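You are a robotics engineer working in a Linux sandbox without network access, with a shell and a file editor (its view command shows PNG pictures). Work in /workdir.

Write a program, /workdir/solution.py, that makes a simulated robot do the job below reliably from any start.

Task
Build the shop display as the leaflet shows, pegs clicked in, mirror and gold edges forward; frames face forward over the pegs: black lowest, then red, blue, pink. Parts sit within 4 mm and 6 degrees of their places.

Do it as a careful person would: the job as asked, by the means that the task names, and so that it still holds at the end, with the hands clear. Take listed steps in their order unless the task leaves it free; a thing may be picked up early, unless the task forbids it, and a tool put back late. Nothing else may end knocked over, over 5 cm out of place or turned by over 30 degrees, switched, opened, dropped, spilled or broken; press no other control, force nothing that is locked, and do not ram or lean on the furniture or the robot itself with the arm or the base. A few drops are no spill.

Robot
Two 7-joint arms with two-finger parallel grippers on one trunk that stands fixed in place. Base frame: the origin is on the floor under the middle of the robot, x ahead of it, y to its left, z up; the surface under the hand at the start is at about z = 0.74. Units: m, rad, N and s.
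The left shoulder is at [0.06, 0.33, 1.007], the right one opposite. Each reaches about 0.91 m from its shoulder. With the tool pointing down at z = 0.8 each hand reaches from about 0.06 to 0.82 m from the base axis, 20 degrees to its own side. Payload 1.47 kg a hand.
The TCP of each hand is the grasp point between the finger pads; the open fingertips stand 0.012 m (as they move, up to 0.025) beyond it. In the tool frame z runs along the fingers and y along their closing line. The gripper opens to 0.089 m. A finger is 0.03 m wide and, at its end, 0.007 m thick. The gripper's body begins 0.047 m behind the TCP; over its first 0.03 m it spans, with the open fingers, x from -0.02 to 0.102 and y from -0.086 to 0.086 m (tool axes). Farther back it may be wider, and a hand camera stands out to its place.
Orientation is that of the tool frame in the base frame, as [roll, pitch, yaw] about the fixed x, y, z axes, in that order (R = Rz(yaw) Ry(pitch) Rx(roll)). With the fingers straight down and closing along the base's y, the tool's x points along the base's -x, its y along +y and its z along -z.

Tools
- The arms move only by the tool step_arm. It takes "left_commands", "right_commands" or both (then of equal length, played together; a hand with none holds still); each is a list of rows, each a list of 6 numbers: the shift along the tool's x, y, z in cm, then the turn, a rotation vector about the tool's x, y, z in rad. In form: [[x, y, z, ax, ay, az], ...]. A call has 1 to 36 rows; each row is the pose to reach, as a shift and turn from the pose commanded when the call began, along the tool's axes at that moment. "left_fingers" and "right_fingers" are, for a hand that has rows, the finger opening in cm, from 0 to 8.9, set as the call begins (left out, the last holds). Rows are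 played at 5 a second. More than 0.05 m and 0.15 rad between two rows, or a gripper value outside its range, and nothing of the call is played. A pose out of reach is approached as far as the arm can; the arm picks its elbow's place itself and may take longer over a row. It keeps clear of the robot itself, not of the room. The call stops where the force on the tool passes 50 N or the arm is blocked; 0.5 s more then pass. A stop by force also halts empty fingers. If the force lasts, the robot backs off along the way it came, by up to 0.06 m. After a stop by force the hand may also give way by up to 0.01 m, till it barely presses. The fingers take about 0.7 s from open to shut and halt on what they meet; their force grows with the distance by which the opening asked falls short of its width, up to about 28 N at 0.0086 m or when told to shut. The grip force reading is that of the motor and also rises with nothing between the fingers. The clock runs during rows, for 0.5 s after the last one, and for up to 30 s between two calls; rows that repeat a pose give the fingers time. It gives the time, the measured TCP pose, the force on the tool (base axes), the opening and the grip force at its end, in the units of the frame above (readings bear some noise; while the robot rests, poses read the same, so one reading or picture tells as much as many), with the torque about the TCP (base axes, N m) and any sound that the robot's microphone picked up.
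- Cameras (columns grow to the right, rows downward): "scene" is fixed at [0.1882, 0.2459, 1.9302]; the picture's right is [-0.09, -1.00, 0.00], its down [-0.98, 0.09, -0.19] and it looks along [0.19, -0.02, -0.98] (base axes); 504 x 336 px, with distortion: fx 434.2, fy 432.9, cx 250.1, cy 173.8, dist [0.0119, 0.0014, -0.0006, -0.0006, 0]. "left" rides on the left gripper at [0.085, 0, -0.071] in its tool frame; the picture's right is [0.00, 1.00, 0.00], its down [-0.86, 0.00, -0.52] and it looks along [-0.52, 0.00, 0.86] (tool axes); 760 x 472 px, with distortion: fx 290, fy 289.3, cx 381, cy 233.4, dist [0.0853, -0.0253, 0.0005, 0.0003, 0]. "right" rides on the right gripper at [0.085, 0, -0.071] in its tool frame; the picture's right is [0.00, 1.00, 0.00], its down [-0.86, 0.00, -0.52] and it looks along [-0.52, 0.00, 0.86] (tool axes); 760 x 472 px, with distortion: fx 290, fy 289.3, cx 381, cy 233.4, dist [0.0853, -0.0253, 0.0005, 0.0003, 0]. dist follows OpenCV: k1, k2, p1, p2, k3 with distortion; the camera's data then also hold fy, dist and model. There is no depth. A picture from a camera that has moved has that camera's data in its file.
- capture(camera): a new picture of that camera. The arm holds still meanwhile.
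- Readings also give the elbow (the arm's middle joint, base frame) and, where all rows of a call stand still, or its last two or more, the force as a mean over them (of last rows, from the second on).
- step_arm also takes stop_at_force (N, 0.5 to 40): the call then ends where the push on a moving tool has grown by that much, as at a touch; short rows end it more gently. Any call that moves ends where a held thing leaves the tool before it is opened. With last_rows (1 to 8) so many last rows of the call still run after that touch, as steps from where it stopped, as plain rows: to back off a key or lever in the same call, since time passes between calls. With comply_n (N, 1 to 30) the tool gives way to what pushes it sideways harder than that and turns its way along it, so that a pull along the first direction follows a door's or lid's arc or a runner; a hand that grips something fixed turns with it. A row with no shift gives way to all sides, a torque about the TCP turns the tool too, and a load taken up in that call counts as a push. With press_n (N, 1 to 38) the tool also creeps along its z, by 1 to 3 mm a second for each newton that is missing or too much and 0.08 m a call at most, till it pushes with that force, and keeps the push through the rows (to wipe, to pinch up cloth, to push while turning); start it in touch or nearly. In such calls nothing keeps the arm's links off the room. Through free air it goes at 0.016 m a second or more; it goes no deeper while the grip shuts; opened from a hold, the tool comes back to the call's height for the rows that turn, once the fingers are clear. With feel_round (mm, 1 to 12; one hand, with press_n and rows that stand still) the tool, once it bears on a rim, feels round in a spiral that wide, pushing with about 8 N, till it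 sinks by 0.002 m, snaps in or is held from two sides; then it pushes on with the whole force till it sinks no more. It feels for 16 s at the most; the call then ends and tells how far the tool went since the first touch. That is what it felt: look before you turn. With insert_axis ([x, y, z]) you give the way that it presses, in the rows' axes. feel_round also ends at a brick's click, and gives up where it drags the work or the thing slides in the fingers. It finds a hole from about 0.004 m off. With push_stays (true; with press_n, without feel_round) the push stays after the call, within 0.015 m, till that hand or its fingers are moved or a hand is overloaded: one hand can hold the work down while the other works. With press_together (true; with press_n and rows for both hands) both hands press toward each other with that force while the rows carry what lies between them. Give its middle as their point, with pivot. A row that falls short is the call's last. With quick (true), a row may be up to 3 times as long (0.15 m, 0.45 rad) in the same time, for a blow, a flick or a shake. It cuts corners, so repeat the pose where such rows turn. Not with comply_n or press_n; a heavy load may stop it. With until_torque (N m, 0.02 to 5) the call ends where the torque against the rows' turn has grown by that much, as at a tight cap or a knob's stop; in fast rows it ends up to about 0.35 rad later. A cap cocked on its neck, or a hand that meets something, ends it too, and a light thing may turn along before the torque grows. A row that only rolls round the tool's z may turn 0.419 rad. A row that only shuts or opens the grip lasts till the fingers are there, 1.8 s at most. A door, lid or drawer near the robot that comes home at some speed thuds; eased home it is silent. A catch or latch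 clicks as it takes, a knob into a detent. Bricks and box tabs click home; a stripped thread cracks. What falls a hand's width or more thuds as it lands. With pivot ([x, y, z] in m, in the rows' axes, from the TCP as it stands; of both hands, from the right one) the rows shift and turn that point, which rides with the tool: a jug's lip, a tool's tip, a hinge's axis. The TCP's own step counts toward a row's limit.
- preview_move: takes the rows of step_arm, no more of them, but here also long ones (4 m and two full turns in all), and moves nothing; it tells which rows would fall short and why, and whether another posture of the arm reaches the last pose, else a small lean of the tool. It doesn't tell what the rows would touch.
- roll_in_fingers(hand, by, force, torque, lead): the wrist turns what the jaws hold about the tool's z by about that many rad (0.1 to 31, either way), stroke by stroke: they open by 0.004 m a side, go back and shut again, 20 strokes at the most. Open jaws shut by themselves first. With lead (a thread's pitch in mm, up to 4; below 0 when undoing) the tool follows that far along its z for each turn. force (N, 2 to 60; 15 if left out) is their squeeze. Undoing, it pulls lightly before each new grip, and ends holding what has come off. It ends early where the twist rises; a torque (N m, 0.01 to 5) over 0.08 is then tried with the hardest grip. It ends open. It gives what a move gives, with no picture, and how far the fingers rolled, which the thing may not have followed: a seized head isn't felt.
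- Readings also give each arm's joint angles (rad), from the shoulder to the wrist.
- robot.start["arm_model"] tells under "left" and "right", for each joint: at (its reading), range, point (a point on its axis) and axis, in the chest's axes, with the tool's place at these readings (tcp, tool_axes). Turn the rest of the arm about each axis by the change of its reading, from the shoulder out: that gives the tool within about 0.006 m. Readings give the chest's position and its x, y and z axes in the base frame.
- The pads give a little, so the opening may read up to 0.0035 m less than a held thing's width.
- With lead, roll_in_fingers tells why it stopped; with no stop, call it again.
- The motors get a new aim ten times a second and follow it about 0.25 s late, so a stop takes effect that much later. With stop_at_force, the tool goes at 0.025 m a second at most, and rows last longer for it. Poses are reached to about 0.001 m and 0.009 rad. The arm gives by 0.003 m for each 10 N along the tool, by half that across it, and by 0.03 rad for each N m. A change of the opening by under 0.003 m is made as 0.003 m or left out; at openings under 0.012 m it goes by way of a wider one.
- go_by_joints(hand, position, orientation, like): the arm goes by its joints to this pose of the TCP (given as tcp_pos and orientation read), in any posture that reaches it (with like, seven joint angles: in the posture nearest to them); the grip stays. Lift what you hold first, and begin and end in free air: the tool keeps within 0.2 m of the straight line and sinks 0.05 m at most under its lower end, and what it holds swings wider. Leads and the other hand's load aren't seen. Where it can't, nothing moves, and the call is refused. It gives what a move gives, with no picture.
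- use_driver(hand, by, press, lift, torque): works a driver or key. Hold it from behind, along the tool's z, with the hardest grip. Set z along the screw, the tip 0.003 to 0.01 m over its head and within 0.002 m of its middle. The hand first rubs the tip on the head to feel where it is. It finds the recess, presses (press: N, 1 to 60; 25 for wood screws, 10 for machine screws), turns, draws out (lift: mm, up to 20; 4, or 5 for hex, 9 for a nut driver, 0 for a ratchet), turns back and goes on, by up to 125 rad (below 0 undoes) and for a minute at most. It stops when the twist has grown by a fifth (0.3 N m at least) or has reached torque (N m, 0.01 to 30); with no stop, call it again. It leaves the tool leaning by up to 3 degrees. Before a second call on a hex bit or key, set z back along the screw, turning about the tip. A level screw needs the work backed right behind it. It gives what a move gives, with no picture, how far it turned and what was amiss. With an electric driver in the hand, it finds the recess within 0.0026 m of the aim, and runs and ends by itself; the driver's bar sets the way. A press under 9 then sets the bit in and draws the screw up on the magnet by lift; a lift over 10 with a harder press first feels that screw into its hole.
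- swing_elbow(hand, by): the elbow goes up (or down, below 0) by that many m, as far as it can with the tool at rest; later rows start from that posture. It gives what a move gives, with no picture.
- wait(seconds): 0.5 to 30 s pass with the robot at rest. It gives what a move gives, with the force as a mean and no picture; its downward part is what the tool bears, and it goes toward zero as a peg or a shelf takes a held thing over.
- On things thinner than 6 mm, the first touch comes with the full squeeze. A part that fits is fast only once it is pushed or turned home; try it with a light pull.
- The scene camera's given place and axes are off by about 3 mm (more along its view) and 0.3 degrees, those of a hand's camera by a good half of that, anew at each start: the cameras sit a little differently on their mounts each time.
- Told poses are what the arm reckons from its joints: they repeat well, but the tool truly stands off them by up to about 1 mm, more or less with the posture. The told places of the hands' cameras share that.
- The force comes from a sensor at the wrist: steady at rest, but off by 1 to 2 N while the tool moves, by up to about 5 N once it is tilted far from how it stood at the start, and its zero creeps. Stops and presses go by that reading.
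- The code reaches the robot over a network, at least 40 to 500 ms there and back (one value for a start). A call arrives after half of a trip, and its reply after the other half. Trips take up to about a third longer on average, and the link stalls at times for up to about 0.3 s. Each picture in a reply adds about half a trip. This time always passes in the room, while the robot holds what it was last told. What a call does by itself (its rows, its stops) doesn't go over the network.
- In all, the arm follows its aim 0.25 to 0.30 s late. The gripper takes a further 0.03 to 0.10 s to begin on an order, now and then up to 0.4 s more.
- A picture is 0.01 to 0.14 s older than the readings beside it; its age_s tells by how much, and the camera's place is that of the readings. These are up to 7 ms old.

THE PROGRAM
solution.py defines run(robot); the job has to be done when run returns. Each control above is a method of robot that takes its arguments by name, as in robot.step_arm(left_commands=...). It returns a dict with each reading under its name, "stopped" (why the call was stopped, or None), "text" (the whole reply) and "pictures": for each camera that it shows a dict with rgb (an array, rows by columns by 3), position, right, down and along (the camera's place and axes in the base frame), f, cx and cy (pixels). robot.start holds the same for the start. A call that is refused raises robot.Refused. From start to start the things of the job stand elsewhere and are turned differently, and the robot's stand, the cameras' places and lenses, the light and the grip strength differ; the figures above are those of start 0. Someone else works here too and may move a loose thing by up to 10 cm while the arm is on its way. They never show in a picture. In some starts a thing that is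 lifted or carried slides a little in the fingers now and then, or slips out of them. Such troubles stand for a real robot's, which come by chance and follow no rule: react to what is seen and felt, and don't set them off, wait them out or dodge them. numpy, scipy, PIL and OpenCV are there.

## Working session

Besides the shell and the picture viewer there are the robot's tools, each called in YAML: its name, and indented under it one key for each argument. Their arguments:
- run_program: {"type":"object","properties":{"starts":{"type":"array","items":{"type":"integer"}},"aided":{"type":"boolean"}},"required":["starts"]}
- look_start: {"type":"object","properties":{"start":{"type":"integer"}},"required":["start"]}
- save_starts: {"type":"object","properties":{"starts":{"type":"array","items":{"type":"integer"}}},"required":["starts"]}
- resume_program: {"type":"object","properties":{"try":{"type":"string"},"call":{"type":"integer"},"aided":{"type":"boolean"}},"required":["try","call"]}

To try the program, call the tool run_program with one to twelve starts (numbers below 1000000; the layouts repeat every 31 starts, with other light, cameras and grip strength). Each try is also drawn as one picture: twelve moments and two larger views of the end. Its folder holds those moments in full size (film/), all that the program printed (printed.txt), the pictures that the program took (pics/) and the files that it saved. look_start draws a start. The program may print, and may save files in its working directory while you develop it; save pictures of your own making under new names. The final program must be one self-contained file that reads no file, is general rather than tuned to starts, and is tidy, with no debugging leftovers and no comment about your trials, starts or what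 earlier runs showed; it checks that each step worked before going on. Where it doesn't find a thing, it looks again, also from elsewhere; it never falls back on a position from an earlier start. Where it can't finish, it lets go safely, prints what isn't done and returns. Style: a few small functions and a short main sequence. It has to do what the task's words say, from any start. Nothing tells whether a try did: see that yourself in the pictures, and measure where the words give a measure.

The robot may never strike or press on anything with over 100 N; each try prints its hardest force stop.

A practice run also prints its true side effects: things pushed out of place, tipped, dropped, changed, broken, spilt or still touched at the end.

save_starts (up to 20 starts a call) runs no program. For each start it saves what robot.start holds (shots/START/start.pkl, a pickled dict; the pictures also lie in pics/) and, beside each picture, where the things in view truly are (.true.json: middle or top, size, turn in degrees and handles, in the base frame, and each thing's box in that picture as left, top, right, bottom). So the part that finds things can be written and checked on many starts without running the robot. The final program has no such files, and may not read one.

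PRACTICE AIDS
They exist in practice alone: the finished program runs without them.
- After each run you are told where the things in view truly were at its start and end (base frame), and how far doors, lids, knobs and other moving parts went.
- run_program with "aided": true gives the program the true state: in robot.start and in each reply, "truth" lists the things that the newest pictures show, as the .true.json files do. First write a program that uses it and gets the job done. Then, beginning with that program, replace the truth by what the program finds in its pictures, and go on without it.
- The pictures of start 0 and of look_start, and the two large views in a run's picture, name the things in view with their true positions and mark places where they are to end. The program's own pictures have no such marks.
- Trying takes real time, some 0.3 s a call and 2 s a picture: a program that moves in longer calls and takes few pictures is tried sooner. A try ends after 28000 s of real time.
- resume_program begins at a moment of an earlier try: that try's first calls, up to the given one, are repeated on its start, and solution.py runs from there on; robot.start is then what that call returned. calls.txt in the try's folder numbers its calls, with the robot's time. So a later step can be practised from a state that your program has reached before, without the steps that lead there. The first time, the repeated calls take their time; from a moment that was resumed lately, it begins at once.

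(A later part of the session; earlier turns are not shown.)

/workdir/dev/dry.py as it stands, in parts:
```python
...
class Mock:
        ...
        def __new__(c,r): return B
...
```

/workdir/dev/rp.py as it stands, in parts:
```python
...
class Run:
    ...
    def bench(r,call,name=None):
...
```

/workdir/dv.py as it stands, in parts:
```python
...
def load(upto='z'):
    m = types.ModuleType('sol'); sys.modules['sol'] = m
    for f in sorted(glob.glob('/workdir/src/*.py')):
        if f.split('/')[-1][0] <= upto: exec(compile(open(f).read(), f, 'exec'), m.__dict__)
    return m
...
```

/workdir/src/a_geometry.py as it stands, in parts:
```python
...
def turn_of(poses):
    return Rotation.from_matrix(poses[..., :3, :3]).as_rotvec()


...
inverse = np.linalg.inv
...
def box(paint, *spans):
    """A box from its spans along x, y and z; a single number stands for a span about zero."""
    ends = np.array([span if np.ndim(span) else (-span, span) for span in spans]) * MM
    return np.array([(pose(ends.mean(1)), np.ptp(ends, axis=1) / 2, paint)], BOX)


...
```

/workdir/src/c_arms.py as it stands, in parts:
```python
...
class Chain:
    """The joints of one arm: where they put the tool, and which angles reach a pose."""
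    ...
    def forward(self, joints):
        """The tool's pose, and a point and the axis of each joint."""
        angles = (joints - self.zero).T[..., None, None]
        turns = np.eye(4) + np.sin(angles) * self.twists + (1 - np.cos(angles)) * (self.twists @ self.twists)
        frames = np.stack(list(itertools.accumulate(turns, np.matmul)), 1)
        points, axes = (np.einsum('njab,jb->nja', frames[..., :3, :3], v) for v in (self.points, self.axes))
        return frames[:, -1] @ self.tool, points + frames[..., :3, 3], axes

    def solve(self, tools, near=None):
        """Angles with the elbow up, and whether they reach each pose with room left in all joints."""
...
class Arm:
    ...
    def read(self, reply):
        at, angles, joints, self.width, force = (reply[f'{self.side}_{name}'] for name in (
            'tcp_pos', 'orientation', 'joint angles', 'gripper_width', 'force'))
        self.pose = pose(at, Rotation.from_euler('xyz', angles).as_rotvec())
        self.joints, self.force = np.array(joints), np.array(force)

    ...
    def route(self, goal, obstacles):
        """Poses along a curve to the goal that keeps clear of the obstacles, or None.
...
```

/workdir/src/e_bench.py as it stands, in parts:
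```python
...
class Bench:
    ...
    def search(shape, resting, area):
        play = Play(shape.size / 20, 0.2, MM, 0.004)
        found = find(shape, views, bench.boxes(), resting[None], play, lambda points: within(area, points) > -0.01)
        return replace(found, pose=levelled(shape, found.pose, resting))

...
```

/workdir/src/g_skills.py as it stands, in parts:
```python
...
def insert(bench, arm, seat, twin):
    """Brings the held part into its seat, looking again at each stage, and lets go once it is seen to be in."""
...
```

```bash
cd /workdir && python dev/lg.py 020_1 138 152 | cut -c1-300 | head -40; echo; python dev/lg.py 020_22 284 295 | cut -c1-300 | head -30
```

```text
138    0.51 of 92 moved (0.2 0.4 1.0) (0.5 0.1 0.3)
138    reach_in left right
139     step r n=6 saf=5 -> (549.3 -260.4 931.9) F(-0.7 -0.2 -0.1) w24.8
140     step r n=8 saf=3 -> (552.1 -254.8 927.8) F(-1.0 -0.5 0.2) w24.8 STOP8 touch (hand on the other arm)
141     step r n=1 saf=8 -> (550.5 -253.9 927.6) F(-1.1 -0.2 -0.1) w24.8 = 1
141    close_on right peg@(560 -236 914) step r n=2 fingers=0 -> (550.6 -254.1 927.7) F(-0.4 -0.9 0.4) w12.8
142   let_go left step l n=2 fingers=2.0 -> (561.7 -211.1 918.9) F(1.2 0.5 -0.3) w19.2 step l n=5  -> (549.6 -178.7 955.7) F(0.2 0 0.0) w19.6 step r n=2 fingers=0 -> (550.4 -253.8 927.5) F(-1.2 -0.1 0.3) w12.8
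145  insert right seat peg (0 -88 42) 
145   move left (300 620 1120) yaw -72.8 tilt 180.0 step l n=26  -> (303.6 620.3 1123.1) F(-0.2 -0.4 0.4) w19.6 
146   move right (391 142 847) yaw 174.5 tilt 180.0 step r n=36  -> (423.3 123.4 902.6) F(-1.0 -0.6 0.1) w12.8  step r n=5  -> (409.1 132.2 882.9) F(-0.8 -0.2 -0.3) w12.8 right hand out of reach, approached as far as the arm can: row 2 (row 2: joint 1 at its end (1 is at the shoulder); short by 0.00
150    TROUBLE the right hand found no way
150 empty_hands
150 GAVE UP peg
150 GAVE UP mirror
150 GAVE UP name plate
150 GAVE UP black frame
150 GAVE UP red frame
150 GAVE UP blue frame
150 GAVE UP pink frame
150 move right (300 -620 1120) yaw -138.0 tilt 180.0 step r n=17  -> (297.0 -619.5 1121.5) F(-0.7 -0.1 -0.2) w12.8 

284     step r n=1 saf=8 -> (531.9 -168.4 874.6) F(-1.0 -1.8 -0.3) w24.8 = 1
284    close_on right peg@(535 -148 862) step r n=2 fingers=0 -> (532.1 -168.5 874.5) F(-0.7 -1.9 -0.5) w12.8
285   let_go left step l n=2 fingers=2.0 -> (542.6 -123.9 868.0) F(-0.4 -0.2 0.1) w19.5 step l n=5  -> (561.3 -102.9 910.7) F(-0.4 -0.3 0.2) w19.5 step r n=2 fingers=0 -> (532.0 -168.4 874.6) F(-1.1 -1.7 -0.4) w12.8
288  insert right seat peg (0 12 98) (0 0 0) yaw 150 tilt 0.0
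288   move left (300 620 1120) yaw -49.7 tilt 180.0 step l n=25  -> (305.0 622.8 1118.5) F(-0.3 -0.6 -0.5) w19.5 
289   move right (443 129 904) yaw 147.5 tilt 180.0 step r n=36  -> (476.6 101.4 974.9) F(-0.2 -0.8 -0.5) w12.8  step r n=7  -> (457.8 119.1 931.8) F(-0.5 -0.9 -0.4) w12.8 right hand out of reach, approached as far as the arm can: row 4 (row 4: joint 1 at its end (1 is at the shoulder); short by 0.0
293    TROUBLE the right hand found no way
293 empty_hands
293 GAVE UP peg
293 GAVE UP mirror
293 GAVE UP name plate
293 GAVE UP black frame
293 GAVE UP red frame
293 GAVE UP blue frame
293 GAVE UP pink frame
293 move right (300 -620 1120) yaw -144.3 tilt 180.0 step r n=19  -> (299.2 -619.7 1120.5) F(-0.3 -0.9 -0.4) w12.8 
```

```bash
cd /workdir && f(){ awk -v a=$2 -v b=$3 -v s=$4 '{c=substr($2,2)+0} c>=a && c<=b && ($0~"move "s || $0~"(step|go_b) "substr(s,1,1)" n=.* q\\(")' runs/020_start$1/log.txt | sed -E 's/ +/ /g; s/F\([^)]*\)//; s/out of reach.*\(row/(row/' | cut -c1-220; echo; }; f 1 126 151 right; f 22 178 294 right; f 0 270 290 right; f 0 318 333 left
```

```text
 276 #135 move right (536 -280 948) yaw -72.8 tilt 125.6 0.025
 280 #136 step r n=15 fingers=2.5 -> (537.0 -281.2 947.1)  w24.8 q(1.32 -0.59 -1.41 2.44 0.64 0.51 0.84)
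 299 #146 move right (391 142 847) yaw 174.5 tilt 180.0
 306 #147 step r n=36 -> (423.3 123.4 902.6)  w12.8 q(3.06 -0.81 -1.86 1.72 -0.85 1.17 -1.32)
 316 #149 step r n=36 -> (549.8 -78.6 1037.3)  w12.8 q(2.11 -1.18 -1.27 2.04 -1.08 1.02 0.44)
 323 #150 step r n=33 -> (549.7 -255.4 928.3)  w12.8 q(1.51 -1.30 -1.60 2.41 -0.85 0.48 1.91)
 323 #150 move right (300 -620 1120) yaw -138.0 tilt 180.0
 327 #151 step r n=17 -> (297.0 -619.5 1121.5)  w12.8 q(0.56 -0.79 -0.89 1.89 -0.60 1.77 2.12)

 421 #186 move right (506 -283 876) yaw -85.9 tilt 133.1 0.025
 426 #187 step r n=17 fingers=2.5 -> (505.5 -281.9 877.2)  w24.8 q(1.76 -0.71 -1.87 2.15 0.14 0.99 1.28)
 443 #197 move right (540 126 847) yaw -2.1 tilt 180.0
 449 #198 step r n=22 -> (539.6 125.9 846.6)  w12.8 q(1.23 0.95 -0.79 1.21 0.66 1.24 0.48)
 480 #213 move right (300 -620 1120) yaw -59.0 tilt 180.0
 487 #214 step r n=26 -> (299.3 -619.7 1118.4)  w30.1 q(1.41 0.44 -2.50 1.93 0.26 1.57 -0.10)
 512 #225 move right (595 121 942) yaw -63.5 tilt 146.1
 518 #226 step r n=25 -> (595.0 120.4 941.8)  w30.1 q(0.87 0.49 -0.22 1.68 0.63 0.48 1.40)
 518 #227 move right (300 -620 1120) yaw -109.0 tilt 180.0
 524 #228 step r n=25 -> (299.9 -620.4 1120.2)  w30.1 q(0.20 -0.53 -0.78 1.92 -0.37 1.62 1.38)
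 550 #242 move right (502 -146 882) yaw 6.9 tilt 131.1 0.025
 555 #243 step r n=20 fingers=2.5 -> (502.2 -146.3 881.4)  w24.8 q(0.53 0.61 -0.56 1.65 0.84 1.72 -0.18)
 577 #254 move right (491 128 877) yaw -2.3 tilt 180.0
 581 #255 step r n=14 -> (490.2 128.1 877.8)  w12.8 q(1.22 0.70 -0.57 1.41 0.39 1.15 0.64)
 600 #267 move right (300 -620 1120) yaw -66.7 tilt 180.0
 607 #268 step r n=25 -> (299.8 -620.2 1118.6)  w30.1 q(0.47 -0.69 -0.89 1.90 -0.52 1.71 0.80)
 627 #278 move right (524 -198 891) yaw -130.7 tilt 119.8 0.025
 632 #279 step r n=18 fingers=2.5 -> (524.6 -197.8 889.6)  w24.8 q(1.79 -0.71 -1.78 2.34 0.65 0.62 1.40)
 649 #289 move right (443 129 904) yaw 147.5 tilt 180.0
 657 #290 step r n=36 -> (476.6 101.4 974.9)  w12.8 q(2.98 -0.72 -1.84 1.61 -0.74 1.22 -0.82)
 658 #291 step r n=7 -> (457.8 119.1 931.8)  w12.8 right hand (row 4: joint 1 at its end (1 is at the shoulder); short by 0.014 m and 0.087 rad) q(3.06 -1.07 -1.62 1.53 -1.10 1.49 -0.95)
 666 #292 step r n=36 -> (558.0 -76.6 1088.4)  w12.8 q(2.07 -1.02 -1.27 1.96 -0.77 0.93 0.81)
 674 #293 step r n=34 -> (531.0 -168.9 874.0)  w12.8 q(1.79 -1.19 -1.76 2.35 -0.20 0.44 2.02)
 674 #293 move right (300 -620 1120) yaw -144.3 tilt 180.0
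 678 #294 step r n=19 -> (299.2 -619.7 1120.5)  w12.8 q(0.47 -0.69 -0.88 1.90 -0.53 1.71 2.16)

 572 #274 move right (300 -620 1120) yaw -63.0 tilt 180.0
 576 #275 step r n=17 -> (297.2 -617.3 1122.3)  w19.5 q(1.15 0.56 -2.36 1.92 0.39 1.63 -0.16)
 588 #279 move right (340 209 845) yaw -79.3 tilt 106.7
 597 #280 step r n=36 -> (389.2 -38.8 959.1)  w19.5 q(1.18 0.11 0.01 2.19 -1.01 1.43 -1.59)
 601 #281 step r n=17 -> (339.8 209.8 845.0)  w19.5 q(1.31 0.64 0.14 1.90 -1.67 1.25 -2.44)
 601 #282 move right (300 -620 1120) yaw 108.9 tilt 180.0
 604 #283 step r n=36 -> (121.4 162.5 924.3)  w19.5 right hand (row 7: the arm would meet the robot's body; short by 0.016 m and 0.017 rad) q(1.49 0.31 0.42 2.09 -1.25 1.45 -2.44)
 607 #284 step r n=7 -> (339.9 209.6 845.6)  w19.5 q(0.64 0.94 0.97 1.93 -2.06 1.75 -2.56)
 611 #287 move right (300 -620 1120) yaw 108.9 tilt 180.0
 619 #288 step r n=36 -> (292.3 -620.1 1119.8)  w19.5 q(-1.13 -0.35 0.18 1.95 0.07 1.54 -2.85)

 695 #325 move left (300 620 1120) yaw 98.1 tilt 180.0
 701 #326 step l n=25 -> (298.6 620.4 1120.4)  w19.2 q(-0.29 -0.38 -0.46 1.93 -0.17 1.55 1.00)
 704 #328 move left (310 153 892) yaw -106.8 tilt 108.8
 711 #329 step l n=36 -> (144.1 305.9 1060.9)  w19.2 left hand (row 26: the arm would meet the robot's body; short by 0.006 m and 0.122 rad) q(1.14 -1.45 0.52 2.75 -0.35 2.02 -0.11)
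 719 #330 step l n=36 -> (334.8 418.6 1087.7)  w19.2 q(-0.01 -0.57 -0.17 2.19 -0.15 1.61 0.81)
 722 #331 step l n=11 -> (299.1 620.7 1119.7)  w19.2 q(-0.30 -0.37 -0.46 1.93 -0.16 1.55 0.99)
 722 #331 move left (563 294 937) yaw -46.2 tilt 123.4
 728 #332 step l n=26 -> (562.9 295.0 937.5)  w19.2 q(-0.18 0.78 -0.07 1.17 0.63 2.00 -1.13)
 728 #333 move left (300 620 1120) yaw -35.9 tilt 180.0
```

```bash
cd /workdir && cat > /tmp/ik.py <<'E'
import sys; sys.path.insert(0,'/workdir/dev'); from rp import *
D=[]
for n in sys.argv[1:]:
    r=Run(n); B=r.bench(30); last={}; cur=None
    lines=open(r.dir+'/log.txt').read().split('\n')
    for i,l in enumerate(lines):
        m=re.search(r'#(\d+) +(step|go_b) (\w) n=(\d+).*-> \(([^)]*)\)(.*)',l)
        if not m: continue
        s=m[3]; a=B.arms[s=='r']; at=np.array(m[5].split(),float)/1000; qq=re.search(r' q\((.*)\)',l)
        if qq:
            q=np.array(qq[1].split(),float)
            if s in last and 'move' in lines[i-1] and int(m[4])<36 and 'reach' not in l and np.linalg.norm(last[s][1]-last[s][2])<0.02: D.append((n,int(m[1]),a,last[s][0],q,int(m[4])))
            last[s]=[q,at,at]
        elif m[2]=='go_b': last.pop(s,None)
        elif s in last: last[s][2]=at
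P=[]
for n,c,a,q0,q1,rows in D:
    a.joints=q0; a.aim=a.pose=a.chain.forward(q0[None])[0][0]; goal=a.chain.forward(q1[None])[0][0]; a.width=0.03
    p=a.route(goal,S.box('grey',1,1,1))
    if p is not None and abs(len(p)-rows)<=2: P.append((n,c,a.side,a.chain,q0,q1,p))
print(len(D),len(P)); pickle.dump([(n,c,s,vars(ch),q0,q1,p) for n,c,s,ch,q0,q1,p in P],open('/tmp/ik.pkl','wb'))
E
export OMP_NUM_THREADS=1; python /tmp/ik.py 020_0 020_1 020_5 020_22
cat > /tmp/ik2.py <<'E'
import sys; sys.path.insert(0,'/workdir/dev'); from rp import *
P=pickle.load(open('/tmp/ik.pkl','rb'))
def chain(d): c=S.Chain.__new__(S.Chain); c.__dict__.update(d); return c
def jac(ch,q):
    T,pts,ax=ch.forward(q[None]); return T[0],np.c_[np.cross(ax[0],T[0,:3,3]-pts[0]),ax[0]].T
def sim(ch,q,path,grad=None,W=np.ones(7)):
    q=q.copy()
    for G in path:
        for it in range(3):
            T,J=jac(ch,q); e=np.r_[(G-T)[:3,3],S.turn_of(G@S.inverse(T))]; Jw=J*W; Ji=Jw.T@np.linalg.inv(Jw@J.T+1e-5*np.eye(6))
            q+=Ji@e
            if grad is not None and it==0: q+=(np.eye(7)-Ji@J)@grad(q)
    return q
def elb(ch,q): return ch.forward(q[None])[1][0,3]
if __name__=='__main__':
    mid=np.array([0,0,0,1.8,0,0.7,0])
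    for name,g in [('nominal',0),('minnorm',None)]+[(f'mid{k}',lambda q,k=k:k*(mid-q)) for k in (.005,.02)]+[(f'easy{k}',lambda q,k=k:k*(np.array([1,-.3,-.6,2,0,1.3,q[6]])-q)) for k in (.01,.03)]:
        E=[]
        for n,c,s,d,q0,q1,p in P:
            ch=chain(d); q=ch.solve(p[-1:])[0][0] if g==0 else sim(ch,q0,p,g); E.append((np.abs(q-q1)[[0,2]].max(),np.linalg.norm(elb(ch,q)-elb(ch,q1))))
        print(name,np.percentile(E,[50,75,90,97],axis=0).T.ravel())
E
python /tmp/ik2.py
```

```text
290 272
nominal [0.31 0.53 0.84 1.31 0.03 0.06 0.09 0.18]
minnorm [0.02 0.05 0.07 0.13 0.   0.   0.01 0.01]
mid0.005 [0.04 0.07 0.11 0.26 0.   0.01 0.02 0.03]
mid0.02 [0.13 0.24 0.33 0.59 0.01 0.03 0.06 0.11]
easy0.01 [0.05 0.1  0.15 0.23 0.01 0.01 0.02 0.04]
easy0.03 [0.11 0.22 0.3  0.43 0.01 0.02 0.04 0.06]
```

```bash
cd /workdir && grep -rh -i "refus\|no way" runs/010*/printed.txt runs/010*/log.txt runs/011*/log.txt 2>/dev/null | cut -c1-330 | sort | uniq | head -6; python dev/lg.py 020_0 136 184 | cut -c1-250 | grep -v "^[0-9]* *fit share 0.[6-9]" | sed -E 's/track plinth@.*= 1 /TP /'
```

```text
Refused: it found no way there; nothing moved
136     step r n=6 saf=5 -> (616.4 -245.3 885.8) F(2.0 -1.3 -0.3) w24.7
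137     step r n=9 saf=3 -> (613.9 -237.1 881.6) F(2.0 -1.9 -0.4) w24.7 STOP9 touch (hand on the other arm)
138     step r n=1 saf=8 -> (614.6 -240.1 880.8) F(1.9 -1.2 0.0) w24.7 = 1
138    close_on right peg@(609 -218 870) step r n=2 fingers=0 -> (614.3 -239.9 880.9) F(1.7 -0.8 0.0) w13.3
139   let_go left step l n=2 fingers=2.0 -> (603.1 -195.1 879.0) F(0.2 0 -0.1) w19.2 step l n=5  -> (594.7 -174.5 923.6) F(0.1 0.3 -0.5) w19.2 step r n=2 fingers=0 -> (614.4 -239.9 880.9) F(1.7 -0.9 -0.3) w12.7
142  insert right seat peg (0 -88 42) (0 0 0) yaw 120 tilt 0.0
142   move left (300 620 1120) yaw -21.6 tilt 180.0 step l n=27  -> (273.6 609.4 1123.1) F(0.2 0.2 -0.2) w19.2 
143   move right (424 198 848) yaw -59.5 tilt 180.0 step r n=19  -> (425.2 198.6 848.4) F(0 -0.4 -0.3) w12.7 
144   track_held right
145    fit share 0.35 of 70 moved (0.5 -0.6 -0.7) (0.5 0.4 0)
145    fit share 0.36 of 67 moved (0.5 -0.7 -0.7) (0.6 0.4 0.0)
145    look_at 0.164
145     move left (410 300 875) yaw -173.3 tilt 115.4 step l n=34  -> (419.6 305.6 872.3) F(0.3 0.1 -0.7) w19.2 
147    0.38 of 224 moved (0.4 -0.6 -0.8) (-4.6 -2.6 0.0)
147    move left (300 620 1120) yaw 133.3 tilt 180.0 step l n=17  -> (290 614.5 1122.7) F(0 0.3 0.0) w19.2  =  (426 198 813) yaw 30.6 tilt 5.2 | e-t (0.3 -0.4 -0.1) yaw 122.0 tilt 1
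148    TP (511 200 740) yaw -89.5 tilt 0 | e-t (-1.1 0.3 0.3) yaw -90 tilt 0
148   misfit 9.37 (1.3 2.3 29.9) (2.5 -4.6 0.0)
149   step r n=8 saf=5 -> (425.4 197.7 828.5) F(0.1 -0.6 -0.2) w12.7
149   track_held right 0
150    fit share 0.27 of 77 moved (0 -0.1 -0.2) (0.1 0 0.0)
150    fit share 0.32 of 68 moved (0.1 -0.4 -0.2) (3.0 1.7 0.0) =  (424 200 792) yaw 30.3 tilt 3.3 | e-t (0.6 -0.7 -0.1) yaw 121.0 tilt 6
150    TP (511 201 740) yaw -89.4 tilt 0 | e-t (-1.0 1.4 0.0) yaw -90 tilt 0
150   misfit 3.33 (1.1 2.0 10.4) (-1.5 3.0 -0.2)
151   step r n=14 saf=4 -> (424.2 200.7 822.8) F(-0.1 -0.7 0.4) w12.7 STOP14 touch
151   feel_down right 12 step r n=5 press_n=12 feel_round=3 -> (419.0 207.3 818.4) F(4.0 -4.7 8.9) w12.7 step r n=1  -> (418.6 207.4 818.4) F(5.1 -2.5 4.5) w12.7
153   track_held right 0
154    fit share 0.26 of 67 moved (-1.4 -0.4 0.3) (-0.1 -0.4 0)
154    fit share 0.26 of 80 moved (-1.1 1.3 0.8) (-3.6 -2.1 0) =  (419 208 782) yaw 30 tilt 0.6 | e-t (-1.3 0.8 -3.3) yaw 128.0 tilt 41
154    TP (511 202 740) yaw -89.7 tilt 0 | e-t (-1.4 2.0 0.1) yaw -90 tilt 0
154    fit share 0.55 of 59 moved (-0.2 0 0.0) (0 0 0) = (422 202 782) yaw -89.7 tilt 0.0
154   misfit 2.27 (-6.2 -3.7 0.2) (0.6 0.1 -0.3)
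154   track_held right 1
155    fit share 0.23 of 83 moved (-1.3 -0.4 0.2) (0 -0.3 0)
155    fit share 0.29 of 78 moved (-2.1 1.3 0.4) (-1.1 -0.7 0)
155    look_at 0.164
155     move left (481 318 939) yaw 133.3 tilt 140.5 step l n=13  -> (489.6 323.7 937.8) F(0.4 0.2 -0.3) w19.2 
157    0.30 of 117 moved (-2.2 1.4 0.4) (-0.4 -0.3 0)
157    move left (300 620 1120) yaw 138.6 tilt 180.0 step l n=14  -> (292.0 614.0 1121.3) F(0.4 0.4 -0.4) w19.2  =  (417 209 783) yaw 30 tilt 1.0 | e-t (-2.5 2.1 -2.9) yaw 129.0 tilt 41
158    TP (511 201 740) yaw -89.7 tilt 0 | e-t (-1.3 1.2 0.2) yaw -90 tilt 0
158   misfit 3.07 (-7.7 -6.2 0.2) (0.9 -0.3 -0.2)
159   step r n=5  -> (413.5 208.3 844.6) F(-0.1 -0.5 -0.4) w12.7
159   move right (425 200 849) yaw -59.8 tilt 177.7 step r n=3  -> (420.1 201.0 845.3) F(0.1 -0.1 -0.1) w12.7
160   track_held right
161    fit share 0.25 of 96 moved (0.6 0.4 0.0) (-0.2 0 0.0)
161    fit share 0.34 of 88 moved (0.9 0.3 -0.1) (-4.7 -2.5 0.0)
161    look_at 0.164
161     move left (375 266 866) yaw 31.7 tilt 116.6 step l n=20  -> (383.8 268.9 864.9) F(0.4 0.3 -0.5) w19.2 
163    0.23 of 203 moved (-0.4 2.3 -1.7) (-0.4 0.2 0)
163    move left (300 620 1120) yaw 41.9 tilt 180.0 step l n=15  -> (290.8 617.4 1120.9) F(0.2 0.6 -0.6) w19.2  =  (417 203 810) yaw 30.3 tilt 0.3 | e-t (-3.5 2.0 -2.9) yaw 130 tilt 42
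164    TP (510 200 740) yaw -89.7 tilt 0 | e-t (-1.6 0.3 0.1) yaw -90 tilt 0
164   misfit 8.66 (-2.7 -4.8 27.2) (-0.2 0.2 0.0)
165   step r n=5 saf=5 -> (424.3 198.7 828.3) F(0 -0.3 -0.2) w12.7
165   track_held right 0
166    fit share 0.37 of 76 moved (-0.9 -0.5 0) (0.2 -0.1 -0.1)
166    fit share 0.28 of 90 moved (-0.3 0.7 -0.6) (-1.7 -1.0 0) =  (421 200 793) yaw 30.3 tilt 0.4 | e-t (-4.2 2.1 -3.0) yaw 130 tilt 42
166    TP (510 201 740) yaw -89.7 tilt 0 | e-t (-1.5 1.5 0.0) yaw -90 tilt 0
166   misfit 3.32 (0.9 -1.0 10.5) (-0.1 0.4 0)
167   step r n=8 saf=4 -> (424.8 200 818.7) F(-0.8 -1.1 3.1) w12.7
167   track_held right 0
168    fit share 0.40 of 61 moved (-0.2 -0.4 -0.3) (0.2 0 -0.1)
168    fit share 0.48 of 61 moved (-0.1 -0.6 -1.1) (1.1 0.6 -0.1) =  (421 201 782) yaw 30.2 tilt 1.7 | e-t (-3.8 1.8 -3.7) yaw 130 tilt 42
168    TP (511 202 740) yaw -89.7 tilt 0 | e-t (-1.5 1.8 -0.1) yaw -90 tilt 0
168   misfit 0.32 (0.6 -0.8 0) (-0.8 1.5 -0.1)
168   let_go right step r n=2 fingers=2.0 -> (424.8 200.1 816.8) F(0.2 -0.3 -0.4) w19.5 step r n=5  -> (425.7 199.4 866.9) F(-0.1 -0.5 -0.4) w19.5
170  click_in right seat peg (0 -88 42) 0
171   step r n=6 fingers=0 -> (422.2 201.3 834.2) F(-0.1 -0.1 -0.2) w0.0
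172   step r n=17 saf=24 -> (429.5 205.3 825.0) F(0.3 -0.4 1.5) w0 STOP17 touch
173   step r n=12 saf=39 -> (429.9 206.2 824.4) F(3.8 -1.1 25.3) w0.0
174   step r n=1 saf=40 -> (429.9 206.2 824.4) F(3.7 -1.3 25.3) w0.0
175   step r n=6 fingers=3.0 -> (421.9 200.9 866.1) F(0.1 0 -0.5) w29.9 = 0
176  confirm seat peg (0 -88 42) peg@(421 201 792)
176   look_at 0.164
176    move right (342 228 841) yaw 32.0 tilt 126.0 step r n=19  -> (345.0 225.1 837.7) F(0.3 0.1 -0.8) w29.9 right hand out of reach, approached as far as the arm can: row 18 (row 18: the arm would meet the other arm; short by 0.005 m and 0.052 rad)
178     TROUBLE the right hand found no way
178    move right (373 211 862) yaw 62.3 tilt 146.0 step r n=25  -> (373.1 210.4 862.2) F(-0.1 -0.1 -0.5) w29.9 
180   sits_right seat peg (0 -88 42) peg@(421 201 792)
180     TP (511 201 740) yaw -89.7 tilt 0 | e-t (-1.3 0.6 0.1) yaw -90 tilt 0
180     fit share 0.52 of 163 moved (-0.1 0.7 0.4) (0 0 0.0) = (423 201 782) yaw -89.7 tilt 0.0
180    0.33 of 241 moved (-3.6 0.5 -2.1) (0.8 1.8 13.7)
180    misfit 1.78 (-0.4 -5.0 -2.7) (-2.7 2.3 13.5) = 0 (417 202 780) yaw 43.9 tilt 3.5 | e-t (-0.4 -1.7 -3.8) yaw 28.0 tilt 90
180   look_at 0.164
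180    move right (395 208 872) yaw 57.5 tilt 160.7 step r n=7  -> (394.9 207.9 871.9) F(-0.2 0 -0.5) w29.9 
182   look_at 0.164
182    move right (427 189 878) yaw -32.7 tilt 159.7 step r n=20  -> (426.6 188.7 877.5) F(0.1 -0.3 -0.1) w29.9 
184   sits_right seat peg (0 -88 42) peg@(418 201 790)
184     TP (511 201 740) yaw -89.5 tilt 0 | e-t (-1.4 0.7 0.4) yaw -90 tilt 0
184    0.35 of 239 moved (-0.4 3.6 0.1) (-15.7 -19.1 3.4)
184    misfit 2.48 (-5.1 -5.4 -2.8) (17.9 -11.6 -13.1) = 0 (420 203 781) yaw 47.5 tilt 21.2 | e-t (-0.9 2.0 -3.7) yaw 28.0 tilt 90
184   TROUBLE the peg does not sit right
184 empty_hands
184 seek peg@(417 205 790)
184  look_at 0.312
184   move right (358 168 972) yaw 47.6 tilt 152.1
```

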